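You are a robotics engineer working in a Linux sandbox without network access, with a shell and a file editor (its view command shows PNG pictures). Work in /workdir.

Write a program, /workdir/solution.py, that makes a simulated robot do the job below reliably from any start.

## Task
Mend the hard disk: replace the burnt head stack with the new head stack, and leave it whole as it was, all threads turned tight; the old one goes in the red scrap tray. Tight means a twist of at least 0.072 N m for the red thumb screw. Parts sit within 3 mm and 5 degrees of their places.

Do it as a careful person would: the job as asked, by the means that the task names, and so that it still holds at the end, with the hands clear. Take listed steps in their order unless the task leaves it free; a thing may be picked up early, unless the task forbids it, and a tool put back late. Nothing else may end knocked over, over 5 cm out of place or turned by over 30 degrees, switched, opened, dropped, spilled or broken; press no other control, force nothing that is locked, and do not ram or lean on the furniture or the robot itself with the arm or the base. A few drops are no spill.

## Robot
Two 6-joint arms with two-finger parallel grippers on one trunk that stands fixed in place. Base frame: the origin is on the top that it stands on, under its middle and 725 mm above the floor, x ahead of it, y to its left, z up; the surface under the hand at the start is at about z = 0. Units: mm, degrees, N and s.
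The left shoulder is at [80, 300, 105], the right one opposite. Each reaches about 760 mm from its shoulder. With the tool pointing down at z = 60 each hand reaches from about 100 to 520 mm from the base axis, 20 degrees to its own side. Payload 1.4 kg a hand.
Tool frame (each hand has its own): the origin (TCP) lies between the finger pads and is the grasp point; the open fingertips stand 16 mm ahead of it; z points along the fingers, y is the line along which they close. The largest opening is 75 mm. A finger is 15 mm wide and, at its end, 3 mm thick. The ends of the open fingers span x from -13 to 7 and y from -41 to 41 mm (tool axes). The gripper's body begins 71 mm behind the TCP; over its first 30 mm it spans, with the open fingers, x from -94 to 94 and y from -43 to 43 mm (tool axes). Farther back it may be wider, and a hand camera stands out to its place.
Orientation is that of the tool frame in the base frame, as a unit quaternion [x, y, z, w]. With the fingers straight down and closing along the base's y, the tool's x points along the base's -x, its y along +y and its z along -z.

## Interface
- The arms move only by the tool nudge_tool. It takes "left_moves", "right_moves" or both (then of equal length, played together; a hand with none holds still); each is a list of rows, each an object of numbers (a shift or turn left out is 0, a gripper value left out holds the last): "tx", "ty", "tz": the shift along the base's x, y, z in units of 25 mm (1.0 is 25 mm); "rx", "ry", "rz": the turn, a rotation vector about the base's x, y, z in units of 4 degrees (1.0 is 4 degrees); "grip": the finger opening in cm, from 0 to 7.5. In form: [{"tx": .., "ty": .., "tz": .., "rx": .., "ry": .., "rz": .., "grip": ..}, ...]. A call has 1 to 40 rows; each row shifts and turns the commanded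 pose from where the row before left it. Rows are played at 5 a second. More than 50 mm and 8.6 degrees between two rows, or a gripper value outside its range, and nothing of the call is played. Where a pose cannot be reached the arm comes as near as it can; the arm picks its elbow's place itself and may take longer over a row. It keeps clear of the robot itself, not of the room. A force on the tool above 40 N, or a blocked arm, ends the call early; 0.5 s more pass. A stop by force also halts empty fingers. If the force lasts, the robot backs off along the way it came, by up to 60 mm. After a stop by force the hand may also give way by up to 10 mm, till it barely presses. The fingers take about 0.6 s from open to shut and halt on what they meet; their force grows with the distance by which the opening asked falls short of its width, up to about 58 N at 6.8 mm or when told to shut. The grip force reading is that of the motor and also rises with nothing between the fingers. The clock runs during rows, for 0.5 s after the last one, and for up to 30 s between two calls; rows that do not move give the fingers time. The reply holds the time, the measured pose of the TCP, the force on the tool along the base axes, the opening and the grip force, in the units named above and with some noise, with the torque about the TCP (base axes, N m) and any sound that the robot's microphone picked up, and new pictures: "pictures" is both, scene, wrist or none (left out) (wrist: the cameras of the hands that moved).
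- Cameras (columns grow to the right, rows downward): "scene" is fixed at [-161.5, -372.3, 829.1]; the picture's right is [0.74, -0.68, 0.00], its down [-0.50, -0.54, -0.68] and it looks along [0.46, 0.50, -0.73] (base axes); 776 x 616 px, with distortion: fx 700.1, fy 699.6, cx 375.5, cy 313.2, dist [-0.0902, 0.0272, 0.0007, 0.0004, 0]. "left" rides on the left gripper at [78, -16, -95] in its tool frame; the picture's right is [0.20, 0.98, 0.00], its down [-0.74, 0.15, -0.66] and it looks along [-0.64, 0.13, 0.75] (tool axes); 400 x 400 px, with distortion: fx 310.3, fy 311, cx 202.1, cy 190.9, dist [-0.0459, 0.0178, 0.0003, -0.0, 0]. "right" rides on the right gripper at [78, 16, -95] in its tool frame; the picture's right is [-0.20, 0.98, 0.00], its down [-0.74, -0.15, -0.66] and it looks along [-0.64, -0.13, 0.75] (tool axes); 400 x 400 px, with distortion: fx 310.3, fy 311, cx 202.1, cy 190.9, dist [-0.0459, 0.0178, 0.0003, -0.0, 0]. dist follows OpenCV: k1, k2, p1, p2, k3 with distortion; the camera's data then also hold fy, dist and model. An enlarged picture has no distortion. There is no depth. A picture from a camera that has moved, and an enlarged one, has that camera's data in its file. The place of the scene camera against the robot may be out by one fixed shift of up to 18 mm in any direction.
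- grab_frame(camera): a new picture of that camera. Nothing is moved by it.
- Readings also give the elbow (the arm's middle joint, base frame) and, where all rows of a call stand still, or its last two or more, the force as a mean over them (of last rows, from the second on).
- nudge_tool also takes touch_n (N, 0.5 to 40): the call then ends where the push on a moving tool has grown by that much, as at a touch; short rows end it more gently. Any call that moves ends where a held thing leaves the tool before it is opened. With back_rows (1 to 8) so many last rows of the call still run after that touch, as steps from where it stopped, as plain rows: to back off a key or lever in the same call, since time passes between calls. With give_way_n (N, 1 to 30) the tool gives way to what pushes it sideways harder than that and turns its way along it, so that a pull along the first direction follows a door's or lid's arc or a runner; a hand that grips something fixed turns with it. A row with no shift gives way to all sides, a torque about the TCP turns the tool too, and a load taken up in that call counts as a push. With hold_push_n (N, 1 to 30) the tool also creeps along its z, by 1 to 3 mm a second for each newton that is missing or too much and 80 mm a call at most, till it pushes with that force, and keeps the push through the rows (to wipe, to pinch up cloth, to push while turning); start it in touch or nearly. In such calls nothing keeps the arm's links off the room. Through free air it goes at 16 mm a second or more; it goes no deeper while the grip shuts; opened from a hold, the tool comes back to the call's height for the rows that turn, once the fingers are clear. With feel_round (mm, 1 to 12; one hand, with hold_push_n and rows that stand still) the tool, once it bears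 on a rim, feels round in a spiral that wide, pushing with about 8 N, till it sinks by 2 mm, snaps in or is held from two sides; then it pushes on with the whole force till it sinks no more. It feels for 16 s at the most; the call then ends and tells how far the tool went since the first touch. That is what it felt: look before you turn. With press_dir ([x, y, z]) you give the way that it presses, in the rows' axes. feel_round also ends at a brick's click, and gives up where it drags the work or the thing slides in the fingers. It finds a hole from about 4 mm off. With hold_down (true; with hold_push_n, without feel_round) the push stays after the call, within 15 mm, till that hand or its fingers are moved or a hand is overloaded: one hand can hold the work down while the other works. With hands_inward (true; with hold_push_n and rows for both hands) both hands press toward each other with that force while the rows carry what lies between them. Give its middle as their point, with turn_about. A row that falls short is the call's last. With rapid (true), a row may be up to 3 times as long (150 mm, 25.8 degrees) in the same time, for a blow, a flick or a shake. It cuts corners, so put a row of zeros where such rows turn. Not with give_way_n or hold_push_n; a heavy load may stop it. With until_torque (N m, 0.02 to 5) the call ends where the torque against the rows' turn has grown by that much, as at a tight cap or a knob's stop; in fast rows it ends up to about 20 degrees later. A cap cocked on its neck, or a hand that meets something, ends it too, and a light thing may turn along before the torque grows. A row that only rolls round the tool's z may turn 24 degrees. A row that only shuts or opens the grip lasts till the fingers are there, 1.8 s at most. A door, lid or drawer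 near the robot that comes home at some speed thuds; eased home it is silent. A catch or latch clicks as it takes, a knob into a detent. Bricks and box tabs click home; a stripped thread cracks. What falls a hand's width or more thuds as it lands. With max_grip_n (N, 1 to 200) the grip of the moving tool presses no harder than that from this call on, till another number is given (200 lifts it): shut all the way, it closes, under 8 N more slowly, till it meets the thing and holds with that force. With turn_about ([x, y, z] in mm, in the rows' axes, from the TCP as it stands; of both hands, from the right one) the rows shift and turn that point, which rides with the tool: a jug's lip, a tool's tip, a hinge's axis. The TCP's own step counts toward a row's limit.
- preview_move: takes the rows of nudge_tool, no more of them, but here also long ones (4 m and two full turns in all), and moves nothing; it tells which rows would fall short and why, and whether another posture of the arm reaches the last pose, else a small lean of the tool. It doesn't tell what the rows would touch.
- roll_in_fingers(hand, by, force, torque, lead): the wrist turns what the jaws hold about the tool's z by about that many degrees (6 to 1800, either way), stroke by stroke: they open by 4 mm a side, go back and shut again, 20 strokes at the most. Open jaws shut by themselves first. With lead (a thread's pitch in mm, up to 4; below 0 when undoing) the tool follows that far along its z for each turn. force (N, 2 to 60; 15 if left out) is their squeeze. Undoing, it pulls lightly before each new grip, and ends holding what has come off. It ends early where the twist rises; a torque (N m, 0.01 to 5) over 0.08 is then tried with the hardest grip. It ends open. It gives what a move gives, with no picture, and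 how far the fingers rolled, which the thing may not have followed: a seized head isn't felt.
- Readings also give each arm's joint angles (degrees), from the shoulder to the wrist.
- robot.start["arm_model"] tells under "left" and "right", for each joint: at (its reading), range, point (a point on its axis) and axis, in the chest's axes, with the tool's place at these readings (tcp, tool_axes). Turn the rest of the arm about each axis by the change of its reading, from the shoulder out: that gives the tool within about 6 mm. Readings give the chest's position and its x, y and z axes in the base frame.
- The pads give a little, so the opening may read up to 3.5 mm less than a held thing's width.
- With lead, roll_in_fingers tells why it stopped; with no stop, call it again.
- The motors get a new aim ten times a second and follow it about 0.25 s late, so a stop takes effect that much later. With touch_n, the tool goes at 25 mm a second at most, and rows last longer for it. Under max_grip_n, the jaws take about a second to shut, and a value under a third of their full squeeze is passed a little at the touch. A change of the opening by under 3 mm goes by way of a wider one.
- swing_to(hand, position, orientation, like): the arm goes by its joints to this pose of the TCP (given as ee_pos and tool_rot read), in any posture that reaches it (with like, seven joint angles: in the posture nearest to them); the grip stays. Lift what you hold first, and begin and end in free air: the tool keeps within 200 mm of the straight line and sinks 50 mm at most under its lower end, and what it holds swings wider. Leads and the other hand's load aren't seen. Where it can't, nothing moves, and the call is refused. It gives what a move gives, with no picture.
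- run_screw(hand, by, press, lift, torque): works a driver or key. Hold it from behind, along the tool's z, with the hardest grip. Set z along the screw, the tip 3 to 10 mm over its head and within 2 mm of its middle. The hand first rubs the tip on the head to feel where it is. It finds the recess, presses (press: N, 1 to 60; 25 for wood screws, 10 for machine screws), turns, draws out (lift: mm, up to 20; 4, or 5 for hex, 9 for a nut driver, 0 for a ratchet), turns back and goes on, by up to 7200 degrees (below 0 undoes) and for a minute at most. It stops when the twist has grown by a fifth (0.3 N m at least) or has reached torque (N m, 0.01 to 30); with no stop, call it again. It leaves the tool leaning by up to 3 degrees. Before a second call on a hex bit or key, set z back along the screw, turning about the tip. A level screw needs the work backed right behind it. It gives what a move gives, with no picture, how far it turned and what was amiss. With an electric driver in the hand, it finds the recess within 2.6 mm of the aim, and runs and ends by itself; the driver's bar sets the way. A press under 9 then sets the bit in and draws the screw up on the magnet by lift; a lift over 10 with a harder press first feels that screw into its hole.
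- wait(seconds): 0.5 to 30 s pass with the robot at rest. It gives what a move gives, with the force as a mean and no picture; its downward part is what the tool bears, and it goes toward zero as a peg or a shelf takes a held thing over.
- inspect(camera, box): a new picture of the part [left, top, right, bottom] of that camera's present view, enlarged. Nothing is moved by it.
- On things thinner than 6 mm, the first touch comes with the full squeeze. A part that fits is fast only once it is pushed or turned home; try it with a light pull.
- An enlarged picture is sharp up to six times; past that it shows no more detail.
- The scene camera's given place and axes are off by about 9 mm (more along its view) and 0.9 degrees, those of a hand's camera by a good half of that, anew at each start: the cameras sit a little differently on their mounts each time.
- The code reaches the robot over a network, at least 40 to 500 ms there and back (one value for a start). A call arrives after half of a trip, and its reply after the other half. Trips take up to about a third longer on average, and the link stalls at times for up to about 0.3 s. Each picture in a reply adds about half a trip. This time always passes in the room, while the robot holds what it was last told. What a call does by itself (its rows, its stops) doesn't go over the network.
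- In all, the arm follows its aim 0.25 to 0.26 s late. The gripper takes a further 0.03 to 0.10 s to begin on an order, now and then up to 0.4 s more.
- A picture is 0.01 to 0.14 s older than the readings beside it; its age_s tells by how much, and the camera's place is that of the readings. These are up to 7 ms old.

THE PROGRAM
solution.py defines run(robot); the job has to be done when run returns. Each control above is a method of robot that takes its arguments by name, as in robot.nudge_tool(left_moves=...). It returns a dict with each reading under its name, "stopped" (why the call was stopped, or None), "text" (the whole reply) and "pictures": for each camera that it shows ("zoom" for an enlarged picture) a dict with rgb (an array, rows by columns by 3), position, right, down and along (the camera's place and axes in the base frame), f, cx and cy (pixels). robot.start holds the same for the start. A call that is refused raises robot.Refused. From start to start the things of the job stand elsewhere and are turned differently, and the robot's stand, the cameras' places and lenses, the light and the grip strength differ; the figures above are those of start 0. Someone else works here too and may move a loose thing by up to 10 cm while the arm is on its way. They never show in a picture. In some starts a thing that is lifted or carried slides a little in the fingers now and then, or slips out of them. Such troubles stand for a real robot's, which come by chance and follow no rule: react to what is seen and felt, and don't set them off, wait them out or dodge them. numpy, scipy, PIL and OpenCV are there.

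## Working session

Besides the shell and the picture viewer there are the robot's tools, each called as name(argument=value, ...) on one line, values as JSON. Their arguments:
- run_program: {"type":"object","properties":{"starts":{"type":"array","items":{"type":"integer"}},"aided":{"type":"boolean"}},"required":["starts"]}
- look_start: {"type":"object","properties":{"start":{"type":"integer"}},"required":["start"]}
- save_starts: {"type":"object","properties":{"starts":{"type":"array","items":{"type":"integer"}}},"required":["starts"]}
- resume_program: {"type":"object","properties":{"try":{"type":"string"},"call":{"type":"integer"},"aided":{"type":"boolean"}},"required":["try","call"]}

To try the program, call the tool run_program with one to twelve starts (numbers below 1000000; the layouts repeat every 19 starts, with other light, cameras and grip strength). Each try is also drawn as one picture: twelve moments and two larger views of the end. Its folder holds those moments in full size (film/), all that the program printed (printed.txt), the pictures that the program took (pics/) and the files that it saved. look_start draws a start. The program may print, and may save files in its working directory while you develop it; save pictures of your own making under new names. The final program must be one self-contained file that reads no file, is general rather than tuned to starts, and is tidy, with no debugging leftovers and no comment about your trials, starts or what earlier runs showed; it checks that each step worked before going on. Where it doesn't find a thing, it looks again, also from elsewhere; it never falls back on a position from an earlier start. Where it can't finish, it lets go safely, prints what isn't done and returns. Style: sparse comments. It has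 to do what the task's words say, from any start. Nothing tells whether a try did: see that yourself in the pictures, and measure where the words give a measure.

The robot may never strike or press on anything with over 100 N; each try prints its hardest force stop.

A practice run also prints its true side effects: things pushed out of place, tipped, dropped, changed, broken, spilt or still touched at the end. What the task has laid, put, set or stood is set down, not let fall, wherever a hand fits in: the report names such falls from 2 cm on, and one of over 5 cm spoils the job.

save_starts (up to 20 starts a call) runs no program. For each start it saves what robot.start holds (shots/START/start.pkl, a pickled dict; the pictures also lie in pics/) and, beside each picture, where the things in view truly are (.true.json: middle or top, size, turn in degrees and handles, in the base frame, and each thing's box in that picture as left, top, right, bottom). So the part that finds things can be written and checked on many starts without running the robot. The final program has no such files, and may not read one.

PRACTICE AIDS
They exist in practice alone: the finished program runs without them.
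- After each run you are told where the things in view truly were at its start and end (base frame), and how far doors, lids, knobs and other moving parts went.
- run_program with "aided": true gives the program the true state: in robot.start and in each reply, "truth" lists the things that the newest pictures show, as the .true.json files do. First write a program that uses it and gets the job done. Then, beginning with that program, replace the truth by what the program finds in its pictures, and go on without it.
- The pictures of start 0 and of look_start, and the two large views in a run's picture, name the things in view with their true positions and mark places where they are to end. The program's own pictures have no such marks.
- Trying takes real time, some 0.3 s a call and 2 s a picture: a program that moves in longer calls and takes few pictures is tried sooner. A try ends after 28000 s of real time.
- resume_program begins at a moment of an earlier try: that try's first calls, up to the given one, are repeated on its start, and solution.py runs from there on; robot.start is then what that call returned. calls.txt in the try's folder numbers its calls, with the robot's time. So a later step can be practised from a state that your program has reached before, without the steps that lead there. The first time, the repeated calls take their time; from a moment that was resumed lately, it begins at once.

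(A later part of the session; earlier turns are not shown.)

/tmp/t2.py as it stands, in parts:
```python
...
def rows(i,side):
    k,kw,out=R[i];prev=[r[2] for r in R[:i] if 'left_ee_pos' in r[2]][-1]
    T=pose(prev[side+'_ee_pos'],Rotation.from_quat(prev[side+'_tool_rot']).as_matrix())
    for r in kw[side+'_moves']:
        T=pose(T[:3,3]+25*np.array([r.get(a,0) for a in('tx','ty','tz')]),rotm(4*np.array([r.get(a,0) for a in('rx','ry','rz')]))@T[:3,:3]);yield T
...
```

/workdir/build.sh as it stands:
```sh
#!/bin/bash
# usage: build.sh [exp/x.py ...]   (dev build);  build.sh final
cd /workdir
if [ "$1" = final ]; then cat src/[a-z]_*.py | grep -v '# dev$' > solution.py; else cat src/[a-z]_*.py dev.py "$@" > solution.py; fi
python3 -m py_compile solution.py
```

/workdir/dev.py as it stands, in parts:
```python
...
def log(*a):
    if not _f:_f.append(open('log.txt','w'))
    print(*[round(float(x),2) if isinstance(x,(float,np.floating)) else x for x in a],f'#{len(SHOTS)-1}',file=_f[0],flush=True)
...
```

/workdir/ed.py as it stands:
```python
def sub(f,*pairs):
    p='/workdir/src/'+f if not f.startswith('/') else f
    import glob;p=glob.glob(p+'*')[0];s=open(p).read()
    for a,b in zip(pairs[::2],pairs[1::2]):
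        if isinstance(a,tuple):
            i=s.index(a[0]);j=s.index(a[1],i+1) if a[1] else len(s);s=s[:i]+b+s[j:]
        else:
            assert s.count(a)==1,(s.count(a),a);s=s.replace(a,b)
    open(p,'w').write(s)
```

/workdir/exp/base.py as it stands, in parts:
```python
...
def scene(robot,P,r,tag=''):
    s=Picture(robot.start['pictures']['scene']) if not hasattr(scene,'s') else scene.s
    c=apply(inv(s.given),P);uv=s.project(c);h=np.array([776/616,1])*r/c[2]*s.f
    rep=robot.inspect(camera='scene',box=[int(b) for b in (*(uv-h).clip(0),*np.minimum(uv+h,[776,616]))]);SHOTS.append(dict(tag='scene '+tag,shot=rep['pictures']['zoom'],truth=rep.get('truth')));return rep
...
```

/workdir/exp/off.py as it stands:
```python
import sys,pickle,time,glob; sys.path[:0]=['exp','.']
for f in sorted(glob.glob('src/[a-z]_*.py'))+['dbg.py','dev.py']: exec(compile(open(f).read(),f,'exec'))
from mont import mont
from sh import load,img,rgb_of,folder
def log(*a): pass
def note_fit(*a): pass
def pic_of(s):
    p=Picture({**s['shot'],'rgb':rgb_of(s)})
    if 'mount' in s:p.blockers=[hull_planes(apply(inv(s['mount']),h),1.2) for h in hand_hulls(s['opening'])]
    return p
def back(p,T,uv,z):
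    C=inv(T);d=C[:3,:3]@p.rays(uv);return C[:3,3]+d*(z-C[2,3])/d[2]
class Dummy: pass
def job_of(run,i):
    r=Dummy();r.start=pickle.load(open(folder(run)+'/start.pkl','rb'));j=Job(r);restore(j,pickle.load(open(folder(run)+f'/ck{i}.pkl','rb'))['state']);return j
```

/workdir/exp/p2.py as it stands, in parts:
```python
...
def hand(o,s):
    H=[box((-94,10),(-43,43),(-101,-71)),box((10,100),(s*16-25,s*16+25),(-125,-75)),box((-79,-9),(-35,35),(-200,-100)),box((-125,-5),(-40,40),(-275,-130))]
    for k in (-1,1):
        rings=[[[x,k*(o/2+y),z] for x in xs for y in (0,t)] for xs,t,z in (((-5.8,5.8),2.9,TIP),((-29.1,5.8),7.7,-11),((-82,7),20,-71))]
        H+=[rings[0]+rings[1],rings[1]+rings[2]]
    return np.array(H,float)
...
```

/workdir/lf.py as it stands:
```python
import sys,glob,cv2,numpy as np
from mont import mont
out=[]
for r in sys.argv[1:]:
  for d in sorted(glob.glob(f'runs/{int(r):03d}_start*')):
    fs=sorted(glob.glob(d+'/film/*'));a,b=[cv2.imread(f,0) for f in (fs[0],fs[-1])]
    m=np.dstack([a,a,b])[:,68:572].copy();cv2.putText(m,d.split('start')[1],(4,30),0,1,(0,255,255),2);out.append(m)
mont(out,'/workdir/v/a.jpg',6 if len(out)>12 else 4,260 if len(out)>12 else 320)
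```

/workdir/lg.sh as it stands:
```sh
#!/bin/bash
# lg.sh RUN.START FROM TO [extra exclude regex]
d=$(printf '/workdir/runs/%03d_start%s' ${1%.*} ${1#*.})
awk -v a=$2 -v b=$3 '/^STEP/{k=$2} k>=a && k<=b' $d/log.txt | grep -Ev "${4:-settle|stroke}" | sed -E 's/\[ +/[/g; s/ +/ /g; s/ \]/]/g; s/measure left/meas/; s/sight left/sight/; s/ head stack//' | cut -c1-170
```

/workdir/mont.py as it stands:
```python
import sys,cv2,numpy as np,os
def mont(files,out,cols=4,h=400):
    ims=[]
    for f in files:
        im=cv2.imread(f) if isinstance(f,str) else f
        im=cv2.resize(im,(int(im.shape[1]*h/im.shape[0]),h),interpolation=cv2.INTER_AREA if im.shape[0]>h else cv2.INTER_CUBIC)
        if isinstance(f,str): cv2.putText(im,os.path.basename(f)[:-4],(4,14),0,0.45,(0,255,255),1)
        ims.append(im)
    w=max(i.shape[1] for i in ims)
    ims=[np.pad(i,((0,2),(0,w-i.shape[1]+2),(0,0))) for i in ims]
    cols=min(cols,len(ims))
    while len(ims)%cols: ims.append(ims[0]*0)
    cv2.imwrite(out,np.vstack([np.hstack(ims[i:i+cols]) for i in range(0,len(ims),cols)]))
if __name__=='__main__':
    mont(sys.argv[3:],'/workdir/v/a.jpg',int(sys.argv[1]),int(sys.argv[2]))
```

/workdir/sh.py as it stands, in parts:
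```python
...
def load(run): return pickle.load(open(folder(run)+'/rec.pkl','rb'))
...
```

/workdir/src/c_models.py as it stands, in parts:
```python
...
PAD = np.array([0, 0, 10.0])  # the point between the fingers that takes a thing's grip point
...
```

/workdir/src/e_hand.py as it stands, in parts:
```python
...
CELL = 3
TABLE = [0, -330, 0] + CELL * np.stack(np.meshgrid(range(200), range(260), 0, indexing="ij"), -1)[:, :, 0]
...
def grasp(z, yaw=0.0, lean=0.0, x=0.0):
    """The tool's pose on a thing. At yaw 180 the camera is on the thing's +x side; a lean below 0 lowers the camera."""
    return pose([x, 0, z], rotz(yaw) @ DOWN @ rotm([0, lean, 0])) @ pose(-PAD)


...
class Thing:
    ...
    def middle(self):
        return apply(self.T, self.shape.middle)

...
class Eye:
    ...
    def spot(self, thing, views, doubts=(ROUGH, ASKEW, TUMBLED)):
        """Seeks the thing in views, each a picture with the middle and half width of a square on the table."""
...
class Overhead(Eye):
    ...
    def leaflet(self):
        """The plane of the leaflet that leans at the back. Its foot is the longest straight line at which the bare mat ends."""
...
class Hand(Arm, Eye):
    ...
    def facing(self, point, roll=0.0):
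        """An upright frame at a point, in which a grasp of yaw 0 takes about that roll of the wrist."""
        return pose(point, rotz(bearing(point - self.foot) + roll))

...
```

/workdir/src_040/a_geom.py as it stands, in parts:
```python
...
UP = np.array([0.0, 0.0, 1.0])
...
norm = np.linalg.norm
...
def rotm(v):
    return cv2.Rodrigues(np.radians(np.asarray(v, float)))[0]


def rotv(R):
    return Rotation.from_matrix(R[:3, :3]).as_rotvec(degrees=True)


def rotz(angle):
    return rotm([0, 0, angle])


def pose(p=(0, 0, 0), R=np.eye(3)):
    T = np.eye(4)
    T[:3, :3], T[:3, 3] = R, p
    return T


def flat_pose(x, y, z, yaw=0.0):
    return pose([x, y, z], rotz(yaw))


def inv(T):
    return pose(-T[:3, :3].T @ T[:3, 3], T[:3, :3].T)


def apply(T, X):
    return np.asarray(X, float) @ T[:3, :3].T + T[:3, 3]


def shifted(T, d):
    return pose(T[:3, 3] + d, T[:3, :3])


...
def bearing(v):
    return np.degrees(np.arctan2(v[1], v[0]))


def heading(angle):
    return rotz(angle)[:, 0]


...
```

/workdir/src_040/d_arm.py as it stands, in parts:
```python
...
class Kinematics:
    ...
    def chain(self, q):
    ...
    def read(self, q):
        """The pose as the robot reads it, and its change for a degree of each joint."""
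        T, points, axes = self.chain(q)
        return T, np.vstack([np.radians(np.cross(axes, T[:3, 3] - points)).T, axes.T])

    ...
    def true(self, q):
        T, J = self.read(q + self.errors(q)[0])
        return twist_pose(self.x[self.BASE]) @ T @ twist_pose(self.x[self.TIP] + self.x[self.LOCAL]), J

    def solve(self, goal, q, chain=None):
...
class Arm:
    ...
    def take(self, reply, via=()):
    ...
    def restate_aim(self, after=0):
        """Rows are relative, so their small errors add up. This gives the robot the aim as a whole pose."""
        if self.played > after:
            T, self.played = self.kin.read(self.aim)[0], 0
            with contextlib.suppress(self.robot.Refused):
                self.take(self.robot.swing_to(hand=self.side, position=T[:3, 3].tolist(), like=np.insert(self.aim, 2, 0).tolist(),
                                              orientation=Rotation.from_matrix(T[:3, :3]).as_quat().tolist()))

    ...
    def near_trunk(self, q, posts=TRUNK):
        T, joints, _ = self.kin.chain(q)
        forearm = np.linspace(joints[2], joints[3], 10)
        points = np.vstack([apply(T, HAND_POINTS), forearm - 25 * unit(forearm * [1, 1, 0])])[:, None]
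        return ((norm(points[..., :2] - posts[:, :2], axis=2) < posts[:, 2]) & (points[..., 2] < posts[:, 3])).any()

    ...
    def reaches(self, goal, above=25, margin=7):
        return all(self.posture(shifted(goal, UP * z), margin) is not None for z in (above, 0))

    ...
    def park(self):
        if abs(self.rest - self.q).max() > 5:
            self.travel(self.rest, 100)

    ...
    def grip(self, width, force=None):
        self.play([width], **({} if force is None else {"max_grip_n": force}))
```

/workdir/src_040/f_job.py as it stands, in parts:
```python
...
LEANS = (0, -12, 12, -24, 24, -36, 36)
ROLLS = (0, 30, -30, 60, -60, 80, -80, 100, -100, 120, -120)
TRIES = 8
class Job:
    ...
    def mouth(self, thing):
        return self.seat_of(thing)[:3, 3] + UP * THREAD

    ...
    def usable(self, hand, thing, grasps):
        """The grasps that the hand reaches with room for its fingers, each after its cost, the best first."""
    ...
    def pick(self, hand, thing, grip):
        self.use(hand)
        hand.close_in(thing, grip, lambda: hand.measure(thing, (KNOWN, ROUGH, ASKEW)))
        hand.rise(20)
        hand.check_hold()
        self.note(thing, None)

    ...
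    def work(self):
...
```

```bash
cd /workdir && python3 - <<'E'
from ed import sub
sub('c_','LEAFLET_SLOPE = 0.52','LEAFLET_SLOPE = 0.55')
sub('e_','def leaflet(self):','def leaflet(self, beyond):','for far in range(330, 600))','for far in range(int(beyond), CELL * len(TABLE)))')
sub('d_','''        self.take(start)
        self.foot =''','''        self.take(start)
        self.leaflet = np.array([0, 0, 0, -np.inf])
        self.foot =''',
'''    def posture(self, goal, margin=3.0):''','''    def near_leaflet(self, q):
        return (apply(self.kin.true(q)[0], np.vstack([HAND_POINTS, WRIST_POINTS])) @ self.leaflet[:3] + self.leaflet[3]).max() > -15

    def posture(self, goal, margin=3.0):''',
'and not self.near_trunk(q) else None','and not self.near_trunk(q) and not self.near_leaflet(q) else None',
'''unfolded from the arm's foot and swung off the trunk."""''','''unfolded from the arm's foot, swung off the trunk and drawn in from the leaflet."""''',
'''                q = q + self.outward
''','''                q = q + self.outward
            elif self.near_leaflet(q):
                q = q - 2 * np.linalg.solve(J, np.r_[heading(bearing(T[:3, 3] - self.foot)), 0, 0, 0])
''','for _ in range(90):','for _ in range(120):')
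sub('f_','''            scene.spot(thing, views)
''','''            scene.spot(thing, views)
        hand.leaflet = scene.leaflet(disk.middle[0] + 120)
''','''        scene.camera = shifted(scene.camera, shift)
''','''        scene.camera = shifted(scene.camera, shift)
        hand.leaflet = self.right.leaflet = hand.leaflet @ pose(-shift)
''')
sub('c_','''HAND_POINTS = np.vstack''','''WRIST_POINTS = np.array([[-44, 0, -230] + 60 * heading(a) for a in range(0, 360, 45)])
HAND_POINTS = np.vstack''')
E
cat src/a_geom.py | sed -n 1,113p | grep -n "def " ; cat > /tmp/t3.py <<'E'
exec(open('exp/off.py').read())
job=job_of('040_start228',1);k=job.left.kin
T,P,A=k.chain(k.q0);print(apply(inv(T),P).round(),(A@T[:3,:3]).round(2),k.low,k.high)
S=load('040_start228')['shots'];F=load('040_start228')['fits'];f=F[-1];print((S[f['n']]['cam']@f['T']).round(2))
E
python3 /tmp/t3.py; python3 sh.py 2 700 40.228 26p 28p
```

```text
20:def unit(v):
25:def rotm(v):
29:def rotv(R):
33:def rotz(angle):
37:def pose(p=(0, 0, 0), R=np.eye(3)):
43:def flat_pose(x, y, z, yaw=0.0):
47:def inv(T):
51:def apply(T, X):
55:def shifted(T, d):
59:def twist_pose(x):
63:def pose_twist(T):
67:def adjoint(T):
73:def wrap(angle, period=360.0):
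77:def bearing(v):
81:def heading(angle):
85:def yaw_of(T):
89:def tilt_of(T):
93:def spread(*sigmas):
97:def circle(r, x=0.0, y=0.0, n=32):
102:def rect(x0, x1, y0, y1, r=0.0):
110:def wedge(x0, half0, x1, half1):
[[ 337.    9.   52.]
 [ 317.    8.   11.]
 [ 208.    3. -229.]
 [ -44.   -1. -240.]
 [ -83.   -1. -166.]
 [ -44.    0. -131.]] [[-0.01  0.02  1.  ]
 [-0.02  1.   -0.02]
 [-0.02  1.   -0.02]
 [-0.02  1.   -0.02]
 [-1.   -0.02  0.  ]
 [ 0.    0.   -1.  ]] [-148.  -88.    2.  -88.    2. -118.] [173. 118. 175.  88. 178. 118.]
[[ -0.43   0.9   -0.01  73.74]
 [ -0.9   -0.43   0.   -37.03]
 [  0.     0.01   1.     2.19]
 [  0.     0.     0.     1.  ]]
```

View /workdir/v/a.jpg

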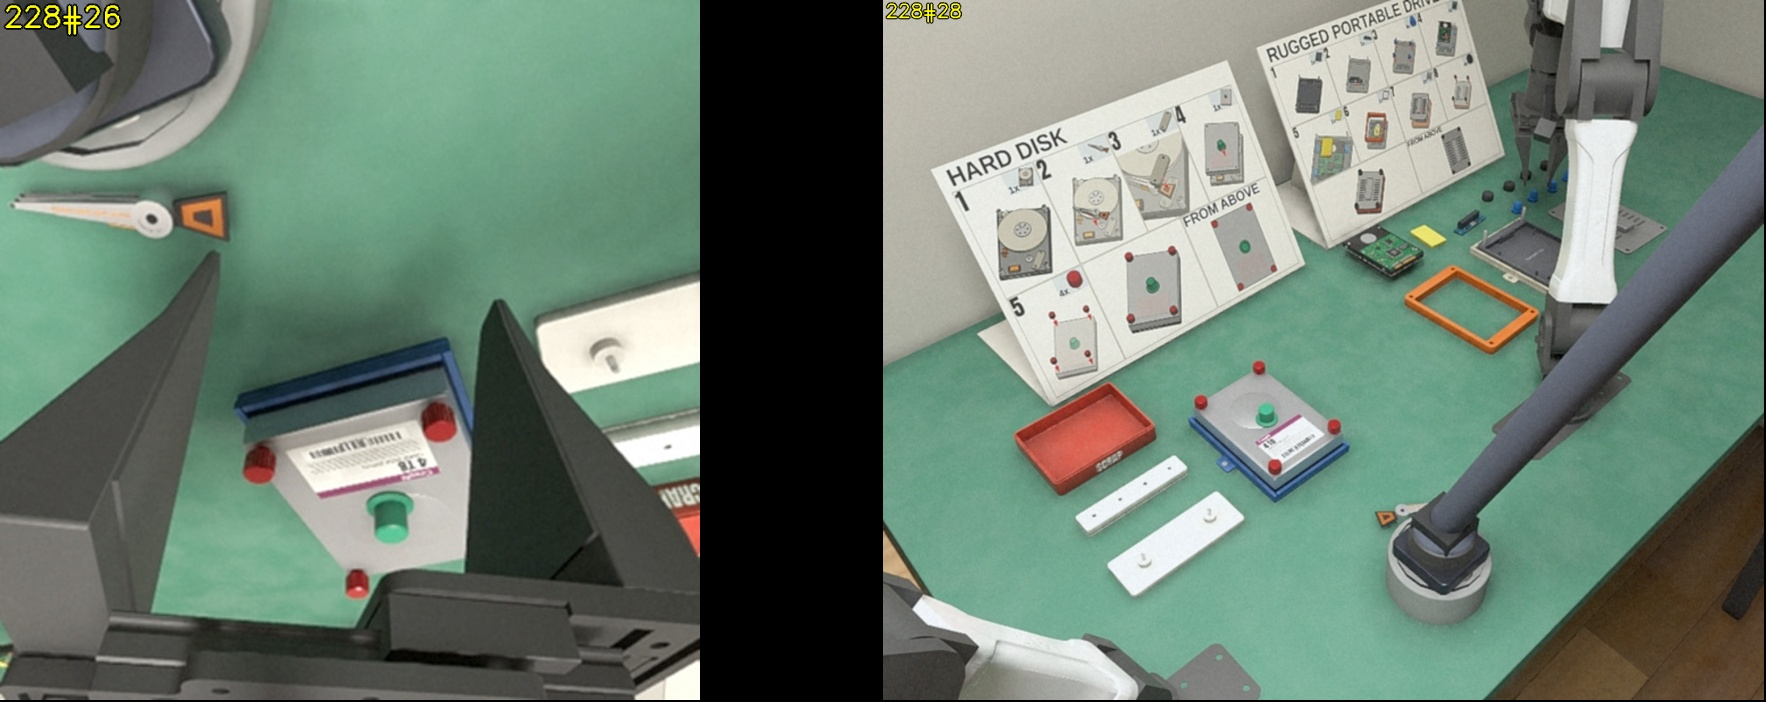

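```bash
cd /workdir && python3 - <<'E'
from ed import sub
sub('c_','[-44, 0, -230] + 60 *','[-44, 0, -140] + 85 *')
E
grep -l preview exp/*.py; f=$(grep -l preview exp/*.py | xargs ls -t | head -1); echo $f; cat $f | head -40
```

```text
exp/e13.py
exp/e16.py
exp/g2.py
exp/k3.py
exp/k3.py
def run(robot):
    st=robot.start;robot2=Rec(robot);robot2.start=pickle.load(open('/workdir/runs/025_start27/start.pkl','rb'));h=Hand(robot2,'left');h.take(st);h.aim=h.q;h.played=1;h.restate_aim()
    print(h.q);last=h.kin.read(h.aim)[0]
    for dq in ([2,0,0,0,0,0],[5,0,0,0,0,0],[20,0,0,0,0,0],[-20,0,0,0,0,0],[0,-5,0,0,0,0],[0,-20,0,0,0,0],[0,0,4,0,0,0],[0,0,10,0,0,0],[0,0,0,5,0,0],[0,0,0,30,0,0],[0,0,0,-10,0,0],[0,0,0,0,5,0],[0,0,0,0,0,-5],[0,0,0,0,0,-30],[0,0,0,0,0,30]):
        T=h.kin.read(h.aim+dq)[0];step=np.r_[(T[:3,3]-last[:3,3])/25,rotv(T@inv(last))/4]
        r=robot.preview_move(left_moves=[dict(zip(("tx","ty","tz","rx","ry","rz"),step.round(6).tolist()))]);print(dq,r['text'][:170].replace('\n',' '))
```

```bash
cd /workdir && cat > exp/p_trunk.py <<'E'
def main(job):
    h=job.right;robot=h.robot;h.grip(23)
    def row(a,b):
        step=np.r_[(b[:3,3]-a[:3,3])/25,rotv(b@inv(a))/4];return dict(zip(("tx","ty","tz","rx","ry","rz"),step.round(6).tolist()))
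    for c,b in (((0,0),-27),((0,0),20),((60,-300),45)):
      for yaw,lean,side in ((90,0,0),(90,0,15),(90,0,25),(90,0,35),(0,24,0),(0,36,0),(180,-24,0),(180,-36,0)):
        Ts=[h.kin.read(h.aim)[0]];rs=range(190,40,-4)
        for r in rs:
            Ts.append(flat_pose(*(np.r_[c,0]+r*heading(b)),b)@pose([0,0,12],rotm([0,side,0]))@grasp(0,yaw,lean))
        mine=[r for r,T in zip(rs,Ts[1:]) if h.posture(T,1) is not None]
        try:t=robot.preview_move(right_moves=[row(a,b_) for a,b_ in zip(Ts,Ts[1:])])['text']
        except robot.Refused as e:t=str(e)
        log(c,b,yaw,lean,side,'mine',mine[:1],mine[-1:],t[:260].replace('\n',' '))
E
./build.sh exp/p_trunk.py
```

```text
(no output)
```

run_program(starts=[228], aided=true)

```text
start 228: the program ran to its end; ended at 6 s after 25 calls; force stops 0; side effects: none; picture: runs/041_start228/film.png
truly, at the start (base frame, mm): new head stack middle [102.0, 44.0, 7.0], turned 82.0 degrees; hard disk cover middle [260.0, 0.0, 32.0], turned -90.0 degrees; red thumb screw middle [194.0, 44.0, 34.0], turned -90.0 degrees; red thumb screw middle [326.0, 43.0, 34.0], turned -90.0 degrees; red thumb screw middle [194.0, -43.0, 34.0], turned -90.0 degrees; red thumb screw middle [326.0, -44.0, 34.0], turned -90.0 degrees; red scrap tray top [395.0, 160.0, 4.0], turned -90.0 degrees; slim laptop drive middle [415.0, -350.0, 23.0], turned -90.0 degrees; drive rest middle [415.0, -350.0, 9.0], turned -90.0 degrees; red scrap tray middle [395.0, 160.0, 12.0], turned -90.0 degrees; yellow shock pad middle [410.0, -445.0, 3.0], turned -96.0 degrees; orange sealing frame middle [252.0, -355.0, 7.0], turned -88.0 degrees; screw holder middle [290.0, 165.0, 6.0], turned -90.0 degrees; head stack stand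 middle [208.0, 165.0, 12.0], turned -90.0 degrees; bridge board middle [390.0, -520.0, 8.0], turned -85.0 degrees; rugged case shell middle [260.0, -520.0, 23.0], turned -90.0 degrees
truly, at the end (base frame, mm): new head stack middle [102.0, 44.0, 7.0], turned 82.0 degrees; hard disk cover middle [260.0, 0.0, 32.0], turned -90.0 degrees; red thumb screw middle [194.0, 44.0, 34.0], turned -90.0 degrees; red thumb screw middle [326.0, 43.0, 34.0], turned -90.0 degrees; red thumb screw middle [194.0, -43.0, 34.0], turned -90.0 degrees; red thumb screw middle [326.0, -44.0, 34.0], turned -90.0 degrees; red scrap tray top [395.0, 160.0, 4.0], turned -90.0 degrees; slim laptop drive middle [415.0, -350.0, 23.0], turned -90.0 degrees; drive rest middle [415.0, -350.0, 9.0], turned -90.0 degrees; red scrap tray middle [395.0, 160.0, 12.0], turned -90.0 degrees; yellow shock pad middle [410.0, -445.0, 3.0], turned -96.0 degrees; orange sealing frame middle [252.0, -355.0, 7.0], turned -88.0 degrees; screw holder middle [290.0, 165.0, 6.0], turned -90.0 degrees; head stack stand middle [208.0, 165.0, 12.0], turned -90.0 degrees; bridge board middle [390.0, -520.0, 8.0], turned -85.0 degrees; rugged case shell middle [260.0, -520.0, 23.0], turned -90.0 degrees
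```

```bash
cd /workdir && cut -c1-230 runs/041_start228/log.txt
```

```text
(0, 0) -27 90 0 0 mine [190] [114] right hand would fall short: row 30, 31, 32, 33, 34, 35, 36, 37, 38 (row 30: the arm would meet the robot's body; short by 5.0 mm and 0.0 degrees; no clear posture reaches the last pose from here
(0, 0) -27 90 0 15 mine [190] [102] right hand would fall short: row 32, 33, 34, 35, 36, 37, 38 (row 32: the arm would meet the robot's body; short by 3.0 mm and 0.0 degrees; no clear posture reaches the last pose from here) #-1
(0, 0) -27 90 0 25 mine [190] [102] right hand would fall short: row 33, 34, 35, 36, 37, 38 (row 33: the arm would meet the robot's body; short by 4.0 mm and 0.0 degrees; no clear posture reaches the last pose from here) #-1
(0, 0) -27 90 0 35 mine [190] [98] right hand would fall short: row 34, 35, 36, 37, 38 (row 34: the arm would meet the robot's body; short by 6.0 mm and 0.0 degrees; no clear posture reaches the last pose from here) #-1
(0, 0) -27 0 24 0 mine [190] [78] right hand would fall short: row 36, 37, 38 (row 36: the arm would meet the robot's body; short by 4.0 mm and 0.0 degrees; no clear posture reaches the last pose from here) #-1
(0, 0) -27 0 36 0 mine [190] [78] right hand would fall short: row 37, 38 (row 37: the arm would meet the robot's body; short by 4.0 mm and 0.0 degrees; no clear posture reaches the last pose from here) #-1
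(0, 0) -27 180 -24 0 mine [190] [126] right hand would fall short: row 31, 32, 33, 34, 35, 36, 37, 38 (row 31: the arm would meet the robot's body; short by 5.0 mm and 0.0 degrees; no clear posture reaches the last pose from here)
(0, 0) -27 180 -36 0 mine [190] [106] right hand would fall short: row 34, 35, 36, 37, 38 (row 34: the arm would meet the robot's body; short by 7.0 mm and 0.0 degrees; no clear posture reaches the last pose from here) #-1
(0, 0) 20 90 0 0 mine [190] [114] right hand would fall short: row 30, 31, 32, 33, 34, 35, 36, 37, 38 (row 30: the arm would meet the robot's body; short by 7.0 mm and 0.0 degrees; no clear posture reaches the last pose from here)
(0, 0) 20 90 0 15 mine [190] [102] right hand would fall short: row 32, 33, 34, 35, 36, 37, 38 (row 32: the arm would meet the robot's body; short by 4.0 mm and 0.0 degrees; no clear posture reaches the last pose from here) #-1
(0, 0) 20 90 0 25 mine [170] [98] right hand would fall short: row 1, 2, 33, 34, 35, 36, 37, 38 (row 1: joint 4 at its end (1 is at the shoulder); short by 11.0 mm and 3.0 degrees; no clear posture reaches the last pose from here)
(0, 0) 20 90 0 35 mine [114] [98] right hand would fall short: row 1, 2, 3, 4, 5, 6, 7, 8, 9, 10, 11, 12, 13, 14, 15, 33, 34, 35, 36, 37, 38 (row 1: joint 4 at its end (1 is at the shoulder); short by 91.0 mm and 24.0 degrees; no 
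(0, 0) 20 0 24 0 mine [186] [82] right hand would fall short: row 36, 37, 38 (row 36: the arm would meet the robot's body; short by 4.0 mm and 0.0 degrees; no clear posture reaches the last pose from here) #-1
(0, 0) 20 0 36 0 mine [122] [74] right hand would fall short: row 1, 2, 3, 4, 5, 6, 7, 8, 9, 10, 11, 12, 13, 37, 38 (row 1: joint 4 at its end (1 is at the shoulder); short by 97.0 mm and 10.0 degrees; no clear posture reaches the
(0, 0) 20 180 -24 0 mine [] [] right hand would fall short: row 1, 2, 3, 4, 5, 6, 7, 8, 9, 10, 11, 12, 13, 14, 15, 16, 17, 18, 19, 20, 21, 22, 23, 24, 25, 26, 27, 28, 29, 30, 31, 32, 33, 34, 35, 36, 37, 38 (row 1: joint 6 at its e
(0, 0) 20 180 -36 0 mine [] [] right hand would fall short: row 1, 2, 3, 4, 5, 6, 7, 8, 9, 10, 11, 12, 13, 14, 15, 16, 17, 18, 19, 20, 21, 22, 23, 24, 25, 26, 27, 28, 29, 30, 31, 32, 33, 34, 35, 36, 37, 38 (row 1: joint 4, 6 at it
(60, -300) 45 90 0 0 mine [190] [134] right hand would fall short: row 19, 20, 21, 22, 23, 24, 25, 26, 27, 28, 29, 30, 31, 32, 33, 34, 35, 36, 37, 38 (row 19: the arm would meet the robot's body; short by 5.0 mm and 0.0 degrees; n
(60, -300) 45 90 0 15 mine [190] [122] right hand would fall short: row 22, 23, 24, 25, 26, 27, 28, 29, 30, 31, 32, 33, 34, 35, 36, 37, 38 (row 22: the arm would meet the robot's body; short by 3.0 mm and 0.0 degrees; no clear pos
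(60, -300) 45 90 0 25 mine [190] [122] right hand would fall short: row 24, 25, 26, 27, 28, 29, 30, 31, 32, 33, 34, 35, 36, 37, 38 (row 24: the arm would meet the robot's body; short by 3.0 mm and 0.0 degrees; no clear posture rea
(60, -300) 45 90 0 35 mine [190] [118] right hand would fall short: row 26, 27, 28, 29, 30, 31, 32, 33, 34, 35, 36, 37, 38 (row 26: the arm would meet the robot's body; short by 4.0 mm and 0.0 degrees; no clear posture reaches the
(60, -300) 45 0 24 0 mine [190] [130] right hand would fall short: row 22, 23, 24, 25, 26, 27, 28, 29, 30, 31, 32, 33, 34, 35, 36, 37, 38 (row 22: the arm would meet the robot's body; short by 4.0 mm and 0.0 degrees; no clear post
(60, -300) 45 0 36 0 mine [190] [102] right hand would fall short: row 28, 29, 30, 31, 32, 33, 34, 35, 36, 37, 38 (row 28: the arm would meet the robot's body; short by 3.0 mm and 0.0 degrees; no clear posture reaches the last pos
(60, -300) 45 180 -24 0 mine [] [] right hand would fall short: row 1, 2, 3, 4, 5, 6, 7, 8, 9, 10, 11, 12, 13, 14, 15, 16, 17, 18, 19, 20, 21, 22, 23, 24, 25, 26, 27, 28, 29, 30, 31, 32, 33, 34, 35, 36, 37, 38 (row 1: joint 6 at i
(60, -300) 45 180 -36 0 mine [] [] right hand would fall short: row 1, 2, 3, 4, 5, 6, 7, 8, 9, 10, 11, 12, 13, 14, 15, 16, 17, 18, 19, 20, 21, 22, 23, 24, 25, 26, 27, 28, 29, 30, 31, 32, 33, 34, 35, 36, 37, 38 (row 1: joint 6 at i
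END clock None cpu 3.87 #-1
```

```bash
cd /workdir && python3 - <<'E'
from ed import sub
sub('c_',('# The robot\'s own posts','BODY_POINTS ='),'''# The robot's own posts: x, y, the radius and height that the arms keep out of, and how much of that radius is to spare.
TRUNK = np.array([[0, 0, 44, 2000, 12], [0, 0, 70, 110, 29], [60, 300, 90, 190, 10], [60, -300, 90, 190, 10]], float)
''')
sub('d_','''        self.leaflet = np.array([0, 0, 0, -np.inf])
''','''        self.leaflet = np.array([0, 0, 0, -np.inf])
        self.daring = 0.0  # from 0 to 1: how much of its margins the arm gives up
''',
'''        return ((norm(points[..., :2] - posts[:, :2], axis=2) < posts[:, 2]) & (points[..., 2] < posts[:, 3])).any()''',
'''        within = norm(points[..., :2] - posts[:, :2], axis=2) < posts[:, 2] - self.daring * posts[:, 4]
        return (within & (points[..., 2] < posts[:, 3])).any()''',
'''        return (apply(self.kin.true(q)[0], np.vstack([HAND_POINTS, WRIST_POINTS])) @ self.leaflet[:3] + self.leaflet[3]).max() > -15''',
'''        points = apply(self.kin.true(q)[0], np.vstack([HAND_POINTS, WRIST_POINTS]))
        return (points @ self.leaflet[:3] + self.leaflet[3]).max() > 8 * self.daring - 15''',
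'''        return all(self.posture(shifted(goal, UP * z), margin) is not None''','''        return all(self.posture(shifted(goal, UP * z), margin * (1 - 0.4 * self.daring)) is not None''')
sub('e_','''def grasp(z, yaw=0.0, lean=0.0, x=0.0):''','''def grasp(z, yaw=0.0, lean=0.0, x=0.0, sideways=0.0):''','''DOWN @ rotm([0, lean, 0])) @ pose(-PAD)''','''DOWN @ rotm([sideways, 0, 0]) @ rotm([0, lean, 0])) @ pose(-PAD)''')
sub('f_','''        for self.failures in range(TRIES):
''','''        for self.failures in range(TRIES):
            self.left.daring = self.right.daring = min(self.failures / 3, 1)
''','''(0.5 if self.failures < 3 else -3)''','''(0.5 if hand.daring < 1 else -3)''',
'''                  for lean in LEANS for yaw in (180, 0)]
''','''                  for lean in LEANS for yaw in (180, 0)]
        anyhow += [grasp(12, yaw, lean, x, sideways) for x in (0, 20) for lean in (0, -24, 24) for yaw in (180, 0) for sideways in (-14, 14)]
''',
'for lean in (-8, -16) for yaw in ROLLS]','for lean in (-8, -12, -16) for yaw in ROLLS]',
'''            place = hand.facing(point, roll + 90 - bearing(inv(hand.hold)[:3, 1]))
''','''            place = hand.facing(point, roll, inv(hand.hold))
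''',
'''                self.pick(hand, thing, max(thing.fitting, key=lambda grip: hand.reaches(thing.T @ grip)))
''','''                self.pick(hand, thing, max(thing.fitting, key=handy))
''','''or from wherever it has got to."""
''','''or from wherever it has got to."""
        def handy(grip):
            return hand.reaches(thing.T @ grip), hand.reaches(hand.facing(self.mouth(thing), 30, grip) @ grip, margin=11)

''')
sub('e_','''    def facing(self, point, roll=0.0):
        """An upright frame at a point, in which a grasp of yaw 0 takes about that roll of the wrist."""
        return pose(point, rotz(bearing(point - self.foot) + roll))''','''    def facing(self, point, roll=0.0, grip=grasp(0)):
        """An upright frame at a point, in which the grasp takes about that roll of the wrist."""
        return pose(point, rotz(bearing(point - self.foot) + roll + 90 - bearing(grip[:3, 1])))''')
E
cat > exp/t_zone.py <<'E'
exec(open('exp/off.py').read())
job=job_of('040_start228',1)
th=job.new
for dar in (1/3,2/3,1):
    job.left.daring=job.right.daring=dar
    th.T=flat_pose(73.74,-37.03,0,bearing([-.43,-.9]));t=time.time()
    print(dar,[(h.side,[(round(float(c),2),[np.array_equal(g,m) for m in th.moving].index(True)) for c,g in job.usable(h,th,th.moving)]) for h in (job.left,job.right)],time.time()-t)
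for th in (job.new,job.magnet):
  for b in (-40,0,40):
    for r in (65,75,85,95):
        row=''
        for yaw in range(0,360,30):
            th.T=flat_pose(*(r*heading(b)),b+yaw)@pose(-th.shape.middle*[1,1,0])
            if norm(apply(th.T,th.shape.rows[:,:3])[:,:2],axis=1).min()<50: row+=' ';continue
            row+='#' if any(job.usable(h,th,[g]) for g in th.moving[::-1] for h in (job.left,job.right)) else '.'
        print(th.name,b,r,row,flush=True)
E
timeout 560 python3 exp/t_zone.py
```

```text
0.3333333333333333 [('left', []), ('right', [])] 0.6639688014984131
0.6666666666666666 [('left', [(0.96, 86), (1.17, 90), (1.82, 78)]), ('right', [(0.5, 11), (0.65, 25), (0.81, 71), (0.93, 83), (1.09, 67), (1.14, 87), (1.19, 91), (1.79, 75), (1.84, 79)])] 0.7647035121917725
1 [('left', [(0.23, 18), (0.26, 8), (0.4, 22), (0.51, 12), (0.66, 26), (0.8, 40), (0.84, 74), (0.95, 54), (0.96, 86), (1.17, 90), (1.82, 78)]), ('right', [(0.01, 1), (0.16, 15), (0.25, 7), (0.27, 9), (0.39, 21), (0.42, 23), (0.5, 11), (0.52, 45), (0.54, 35), (0.56, 37), (0.6, 57), (0.65, 25), (0.69, 49), (0.71, 51), (0.79, 39), (0.81, 71), (0.84, 63), (0.93, 83), (0.94, 53), (1.09, 67), (1.14, 87), (1.19, 91), (1.79, 75), (1.84, 79)])] 0.8973679542541504
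new head stack -40 65    .#   #.  
new head stack -40 75   ###   ### 
new head stack -40 85   #### #### 
new head stack -40 95 ############
new head stack 0 65    .#   #.  
new head stack 0 75   ###   ### 
new head stack 0 85   #### #### 
new head stack 0 95 ############
new head stack 40 65    .#   #.  
new head stack 40 75   ###   ### 
new head stack 40 85   #### #### 
new head stack 40 95 ############
magnet -40 65 ##   .##   .
magnet -40 75 #.##.##.##.#
magnet -40 85 ############
magnet -40 95 ############
magnet 0 65 #.   .#.   .
magnet 0 75 ############
magnet 0 85 ############
magnet 0 95 ############
magnet 40 65 #.   ##.   #
magnet 40 75 ##.##.##.##.
magnet 40 85 ############
magnet 40 95 ############
```

```bash
cd /workdir && echo "DEV.update(stop=3)" > exp/s3.py && ./build.sh exp/s3.py
```

```text
(no output)
```

run_program(starts=[228,234,219], aided=true)

```text
start 228: the program ran to its end; ended at 118 s after 70 calls; force stops 0; side effects: none; picture: runs/042_start228/film.png
truly, at the start (base frame, mm): new head stack middle [102.0, 44.0, 7.0], turned 82.0 degrees; hard disk cover middle [260.0, 0.0, 32.0], turned -90.0 degrees; red thumb screw middle [194.0, 44.0, 34.0], turned -90.0 degrees; red thumb screw middle [326.0, 43.0, 34.0], turned -90.0 degrees; red thumb screw middle [194.0, -43.0, 34.0], turned -90.0 degrees; red thumb screw middle [326.0, -44.0, 34.0], turned -90.0 degrees; red scrap tray top [395.0, 160.0, 4.0], turned -90.0 degrees; slim laptop drive middle [415.0, -350.0, 23.0], turned -90.0 degrees; drive rest middle [415.0, -350.0, 9.0], turned -90.0 degrees; red scrap tray middle [395.0, 160.0, 12.0], turned -90.0 degrees; yellow shock pad middle [410.0, -445.0, 3.0], turned -96.0 degrees; orange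 sealing frame middle [252.0, -355.0, 7.0], turned -88.0 degrees; screw holder middle [290.0, 165.0, 6.0], turned -90.0 degrees; head stack stand middle [208.0, 165.0, 12.0], turned -90.0 degrees; bridge board middle [390.0, -520.0, 8.0], turned -85.0 degrees; rugged case shell middle [260.0, -520.0, 23.0], turned -90.0 degrees
truly, at the end (base frame, mm): new head stack middle [188.0, -99.0, 7.0], turned 0.0 degrees; hard disk cover middle [260.0, 0.0, 32.0], turned -90.0 degrees; red thumb screw middle [194.0, 44.0, 34.0], turned -90.0 degrees; red thumb screw middle [326.0, 43.0, 34.0], turned -90.0 degrees; red thumb screw middle [194.0, -43.0, 34.0], turned -90.0 degrees; red thumb screw middle [326.0, -44.0, 34.0], turned -90.0 degrees; red scrap tray top [395.0, 160.0, 4.0], turned -90.0 degrees; screw holder middle [290.0, 165.0, 6.0], turned -90.0 degrees; head stack stand middle [208.0, 165.0, 12.0], turned -90.0 degrees; rugged case shell middle [260.0, -520.0, 23.0], turned -90.0 degrees; red scrap tray middle [395.0, 160.0, 12.0], turned -90.0 degrees; bridge board middle [390.0, -520.0, 8.0], turned -85.0 degrees; hard disk body middle [260.0, 0.0, 17.0], turned -90.0 degrees; yellow shock pad middle [410.0, -445.0, 3.0], turned -96.0 degrees; rugged case lid middle [252.0, -685.0, 6.0], turned -92.0 degrees; orange sealing frame middle [252.0, -355.0, 7.0], turned -88.0 degrees

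start 234: the program ran to its end; ended at 103 s after 63 calls; force stops 0; side effects: none; picture: runs/042_start234/film.png
truly, at the start (base frame, mm): new head stack middle [290.0, -95.0, 7.0], turned 11.0 degrees; hard disk cover middle [210.0, 0.0, 32.0], turned -90.0 degrees; red thumb screw middle [144.0, 44.0, 34.0], turned -90.0 degrees; red thumb screw middle [276.0, 43.0, 34.0], turned -90.0 degrees; red thumb screw middle [144.0, -43.0, 34.0], turned -90.0 degrees; red thumb screw middle [276.0, -44.0, 34.0], turned -90.0 degrees; red scrap tray top [345.0, 160.0, 4.0], turned -90.0 degrees; slim laptop drive middle [365.0, -350.0, 23.0], turned -90.0 degrees; red scrap tray middle [345.0, 160.0, 12.0], turned -90.0 degrees; yellow shock pad middle [360.0, -445.0, 3.0], turned -96.0 degrees; screw holder middle [240.0, 165.0, 6.0], turned -90.0 degrees; orange sealing frame middle [202.0, -355.0, 7.0], turned -88.0 degrees; bridge board middle [340.0, -520.0, 8.0], turned -85.0 degrees; portable drive leaflet middle [534.0, -520.0, 133.0], turned -90.0 degrees; hard disk leaflet middle [517.0, 25.0, 133.0], turned -90.0 degrees; head stack stand middle [158.0, 165.0, 12.0], turned -90.0 degrees
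truly, at the end (base frame, mm): new head stack middle [332.0, 33.0, 7.0], turned -90.0 degrees; hard disk cover middle [210.0, 0.0, 32.0], turned -90.0 degrees; red thumb screw middle [144.0, 44.0, 34.0], turned -90.0 degrees; red thumb screw middle [276.0, 43.0, 34.0], turned -90.0 degrees; red thumb screw middle [144.0, -43.0, 34.0], turned -90.0 degrees; red thumb screw middle [276.0, -44.0, 34.0], turned -90.0 degrees; red scrap tray top [345.0, 160.0, 4.0], turned -90.0 degrees; screw holder middle [240.0, 165.0, 6.0], turned -90.0 degrees; head stack stand middle [158.0, 165.0, 12.0], turned -90.0 degrees; bridge board middle [340.0, -520.0, 8.0], turned -85.0 degrees; red scrap tray middle [345.0, 160.0, 12.0], turned -90.0 degrees; rugged case shell middle [210.0, -520.0, 23.0], turned -90.0 degrees; yellow shock pad middle [360.0, -445.0, 3.0], turned -96.0 degrees; hard disk body middle [210.0, 0.0, 17.0], turned -90.0 degrees; rugged case lid middle [202.0, -685.0, 6.0], turned -92.0 degrees; slim laptop drive middle [365.0, -350.0, 23.0], turned -90.0 degrees

start 219: the program ran to its end; ended at 107 s after 66 calls; force stops 0; side effects: none; picture: runs/042_start219/film.png
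truly, at the start (base frame, mm): new head stack middle [412.0, -51.0, 7.0], turned -128.0 degrees; hard disk cover middle [260.0, 0.0, 32.0], turned -90.0 degrees; red thumb screw middle [194.0, 44.0, 34.0], turned -90.0 degrees; red thumb screw middle [326.0, 43.0, 34.0], turned -90.0 degrees; red thumb screw middle [194.0, -43.0, 34.0], turned -90.0 degrees; red thumb screw middle [326.0, -44.0, 34.0], turned -90.0 degrees; red scrap tray top [395.0, 160.0, 4.0], turned -90.0 degrees; slim laptop drive middle [415.0, -350.0, 23.0], turned -90.0 degrees; drive rest middle [415.0, -350.0, 9.0], turned -90.0 degrees; red scrap tray middle [395.0, 160.0, 12.0], turned -90.0 degrees; yellow shock pad middle [410.0, -445.0, 3.0], turned -96.0 degrees; orange sealing frame middle [252.0, -355.0, 7.0], turned -88.0 degrees; screw holder middle [290.0, 165.0, 6.0], turned -90.0 degrees; head stack stand middle [208.0, 165.0, 12.0], turned -90.0 degrees; bridge board middle [390.0, -520.0, 8.0], turned -85.0 degrees; hard disk leaflet middle [570.0, -62.0, 133.0], turned -89.0 degrees
truly, at the end (base frame, mm): new head stack middle [150.0, 99.0, 7.0], turned -64.0 degrees; hard disk cover middle [260.0, 0.0, 32.0], turned -90.0 degrees; red thumb screw middle [194.0, -43.0, 34.0], turned -90.0 degrees; red scrap tray top [395.0, 160.0, 4.0], turned -90.0 degrees; screw holder middle [290.0, 165.0, 6.0], turned -90.0 degrees; head stack stand middle [208.0, 165.0, 12.0], turned -90.0 degrees; rugged case shell middle [260.0, -520.0, 23.0], turned -90.0 degrees; red scrap tray middle [395.0, 160.0, 12.0], turned -90.0 degrees; bridge board middle [390.0, -520.0, 8.0], turned -85.0 degrees; yellow shock pad middle [410.0, -445.0, 3.0], turned -96.0 degrees; hard disk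 body middle [260.0, 0.0, 17.0], turned -90.0 degrees; rugged case lid middle [252.0, -685.0, 6.0], turned -92.0 degrees; orange sealing frame middle [252.0, -355.0, 7.0], turned -88.0 degrees; slim laptop drive middle [415.0, -350.0, 23.0], turned -90.0 degrees; drive rest middle [415.0, -350.0, 9.0], turned -90.0 degrees; portable drive leaflet middle [584.0, -520.0, 133.0], turned -90.0 degrees
```

```bash
cd /workdir; for s in 228 234 219; do ./lg.sh 42.$s 0 2 'settle|meas|sight|spot|mount|rest'; done; python3 lf.py 42
```

```text
STEP 0 find the disk calls 0 clock 0.0 #-1
leaflet 108 2.5 476 #15
STEP 1 lay the new ready calls 28 clock None #19
ways 13 [0.3, 0.31, 0.4, 0.46, 0.51] #20
place right [-2.5 0. 12.3 0. 0. 180.] to [195. -105.] 159.3 0.0 #21
 close new 15.0 14.0 35.2 [-1.54 -0.34 12.19] #27
 hold new 0.97 116 [0.13 -0.39 -0.04 0.01 -0.06 -0.05] 14.0 #28
 hold new 0.98 119 [-0.01 -0.02 0.02 0.1 -0.01 0.05] 14.0 #29
 down [0.43 1.26 1.08] #29
STEP 2 find the screw holder calls 67 clock None #31
STEP 0 find the disk calls 0 clock 0.0 #-1
leaflet 121 0.0 416 #15
STEP 1 lay the new ready calls 26 clock None #19
ways 58 [0.08, 0.22, 0.25, 0.3, 0.31] #20
place left [0. 0. 12. 18.82 -0. 179.01] to [330. 30.] 69.48 0.0 #21
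 close new 15.0 13.8 41.0 [0.04 0.73 11.38] #24
 hold new 0.89 102 [0.37 0.82 -0.63 -0.06 -0.07 -0.17] 13.8 #25
 hold new 0.87 99 [0.06 0.01 -0.02 0.02 -0.08 0.02] 13.8 #26
 down [-0.14 1.74 -0.77] #26
STEP 2 find the screw holder calls 61 clock None #28
STEP 0 find the disk calls 0 clock 0.0 #-1
leaflet 119 1.5 476 #15
STEP 1 lay the new ready calls 26 clock None #19
ways 49 [0.1, 0.24, 0.26, 0.27, 0.39] #20
place left [0. 0. 12. -18.82 0. 179.01] to [165. 90.] 94.0 0.0 #21
 close new 15.0 13.9 40.3 [-0.31 0.56 12.08] #24
 hold new 0.94 120 [0.01 0.57 0.2 0.09 -0.05 0.14] 13.9 #25
 hold new 0.88 113 [0.05 0.02 0.1 -0.05 0.15 -0.03] 13.9 #26
 down [-0.49 -0.44 0.88] #26
STEP 2 find the screw holder calls 63 clock None #29
```

View /workdir/v/a.jpg

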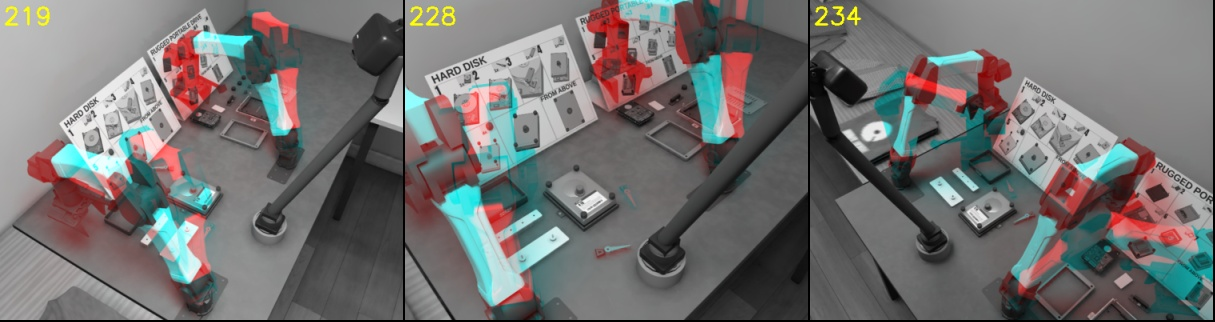

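```bash
cd /workdir && cat > exp/r_late.py <<'E'
def main(job):
    for h in (job.left,job.right):
        h.take(h.robot.last);h.aim=h.q;h.played=1;h.restate_aim()
    job.park();job.left.leaflet=job.right.leaflet=job.scene.leaflet(job.disk.middle[0]+120)
    job.work()
E
echo "DEV.update(stop=2,resume=('040_start228',1))" > exp/x.py && ./build.sh exp/x.py exp/r_late.py
```

```text
(no output)
```

resume_program(try="040_start228", call=60)

```text
start 228: the program ran to its end; ended at 290 s after 78 calls; force stops 0; side effects: none; picture: runs/043_start228/film.png
truly, at the start (base frame, mm): new head stack middle [102.0, 44.0, 7.0], turned 82.0 degrees; hard disk cover middle [260.0, 0.0, 32.0], turned -90.0 degrees; red thumb screw middle [194.0, 44.0, 34.0], turned -90.0 degrees; red thumb screw middle [326.0, 43.0, 34.0], turned -90.0 degrees; red thumb screw middle [194.0, -43.0, 34.0], turned -90.0 degrees; red thumb screw middle [326.0, -44.0, 34.0], turned -90.0 degrees; red scrap tray top [395.0, 160.0, 4.0], turned -90.0 degrees; slim laptop drive middle [415.0, -350.0, 23.0], turned -90.0 degrees; drive rest middle [415.0, -350.0, 9.0], turned -90.0 degrees; red scrap tray middle [395.0, 160.0, 12.0], turned -90.0 degrees; yellow shock pad middle [410.0, -445.0, 3.0], turned -96.0 degrees; orange sealing frame middle [252.0, -355.0, 7.0], turned -88.0 degrees; screw holder middle [290.0, 165.0, 6.0], turned -90.0 degrees; head stack stand middle [208.0, 165.0, 12.0], turned -90.0 degrees; bridge board middle [390.0, -520.0, 8.0], turned -85.0 degrees; rugged case shell middle [260.0, -520.0, 23.0], turned -90.0 degrees
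truly, at the end (base frame, mm): new head stack middle [300.0, 281.0, 7.0], turned -90.0 degrees; hard disk cover middle [260.0, 0.0, 32.0], turned -90.0 degrees; red thumb screw middle [194.0, 44.0, 34.0], turned -90.0 degrees; red thumb screw middle [326.0, 43.0, 34.0], turned -90.0 degrees; red thumb screw middle [194.0, -43.0, 34.0], turned -90.0 degrees; red thumb screw middle [326.0, -44.0, 34.0], turned -90.0 degrees; red scrap tray top [395.0, 160.0, 4.0], turned -90.0 degrees; rugged case shell middle [260.0, -520.0, 23.0], turned -90.0 degrees; screw holder middle [290.0, 165.0, 6.0], turned -90.0 degrees; bridge board middle [390.0, -520.0, 8.0], turned -85.0 degrees; red scrap tray middle [395.0, 160.0, 12.0], turned -90.0 degrees; head stack stand middle [208.0, 165.0, 12.0], turned -90.0 degrees; yellow shock pad middle [410.0, -445.0, 3.0], turned -96.0 degrees; rugged case lid middle [252.0, -685.0, 6.0], turned -92.0 degrees; orange sealing frame middle [252.0, -355.0, 7.0], turned -88.0 degrees; slim laptop drive middle [415.0, -350.0, 23.0], turned -90.0 degrees
Trouble in the step 'lay the new head stack ready': no hand can move the new head stack to a free spot.
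Trouble in the step 'lay the new head stack ready': no hand can move the new head stack to a free spot.
Trouble in the step 'lay the new head stack ready': the fingers did not close on the new head stack.
```

```bash
cd /workdir && ./lg.sh 43.228 0 2 'settle|sight|spot|mount|rest'; echo "DEV.update(stop=2,resume=('040_start234',1))" > exp/x.py && ./build.sh exp/x.py exp/r_late.py
```

```text
leaflet 107 2.0 475 #0
STEP 1 lay the new ready calls 30 clock None #0
 meas new 0.01 9 [14.9 18.54 1.77 -0.17 0.44 -9.96] #1
 meas new 0.96 199 [-0.32 -0.26 1.21 -0.85 -0.33 -0.97] #3
ways 0 [] #3
 meas new 0.93 194 [0.45 -1. 2.21 0.04 -0.76 0.55] #5
ways 0 [] #5
 meas new 0.96 202 [0.03 -0.5 0.8 -0.62 -0.32 -0.41] #7
ways 9 [0.96, 1.11, 1.17, 1.23, 1.39] #7
place left [20. 0. 12. -13.79 -23.88 2.93] to [300. 270.] 69.3 0.0 #8
 meas new 0.95 200 [-0.06 -1.39 2.41 -0.24 -0.59 0.3] #9
 meas new 0.95 197 [0.09 -0.07 -0.2 -0.17 -0.26 -0.1] #10
 meas new 0.9 187 [-0.18 0.2 0.08 -0.05 -0.19 -0.02] #11
 close new 11.0 6.5 39.5 [20.54 -0.29 11.91] #11
FAIL lay the new ready the fingers did not close on the new head stack #11
 meas new 0.97 201 [-0.67 0.65 -0.71 0.2 0.84 -2.93] #12
ways 31 [0.23, 0.26, 0.4, 0.51, 0.55] #12
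place left [0. 0. 14. 0. -12. 0.] to [300. 270.] 69.3 0.0 #13
 meas new 0.97 200 [0.29 -2.39 2.62 -0.2 -0.48 -0.15] #14
 meas new 0.96 198 [-0.04 -0.54 -0.18 -0.16 -0.14 0.01] #15
 meas new 0.96 195 [-0.03 0.42 0.1 -0.02 -0.1 0.08] #16
 close new 15.0 14.0 35.0 [0.66 0.14 14.48] #16
 hold new 0.93 139 [0.28 0.12 0.2 0.02 -0.27 -0.1] 14.0 #17
 hold new 0.91 135 [0.16 -0.04 -0.04 -0.04 -0.07 -0.08] 14.0 #18
 down [-0.41 -0.87 1.14] #18
 meas new 0.98 203 [-0.75 -0.02 0.81 -0.3 -0.68 -0.22] #19
 meas new 0.95 201 [0.91 -0.58 -1.59 -0.3 -0.39 0.05] #20
STEP 2 find the screw holder calls 105 clock None #20
END clock None cpu 8.92 #20
```

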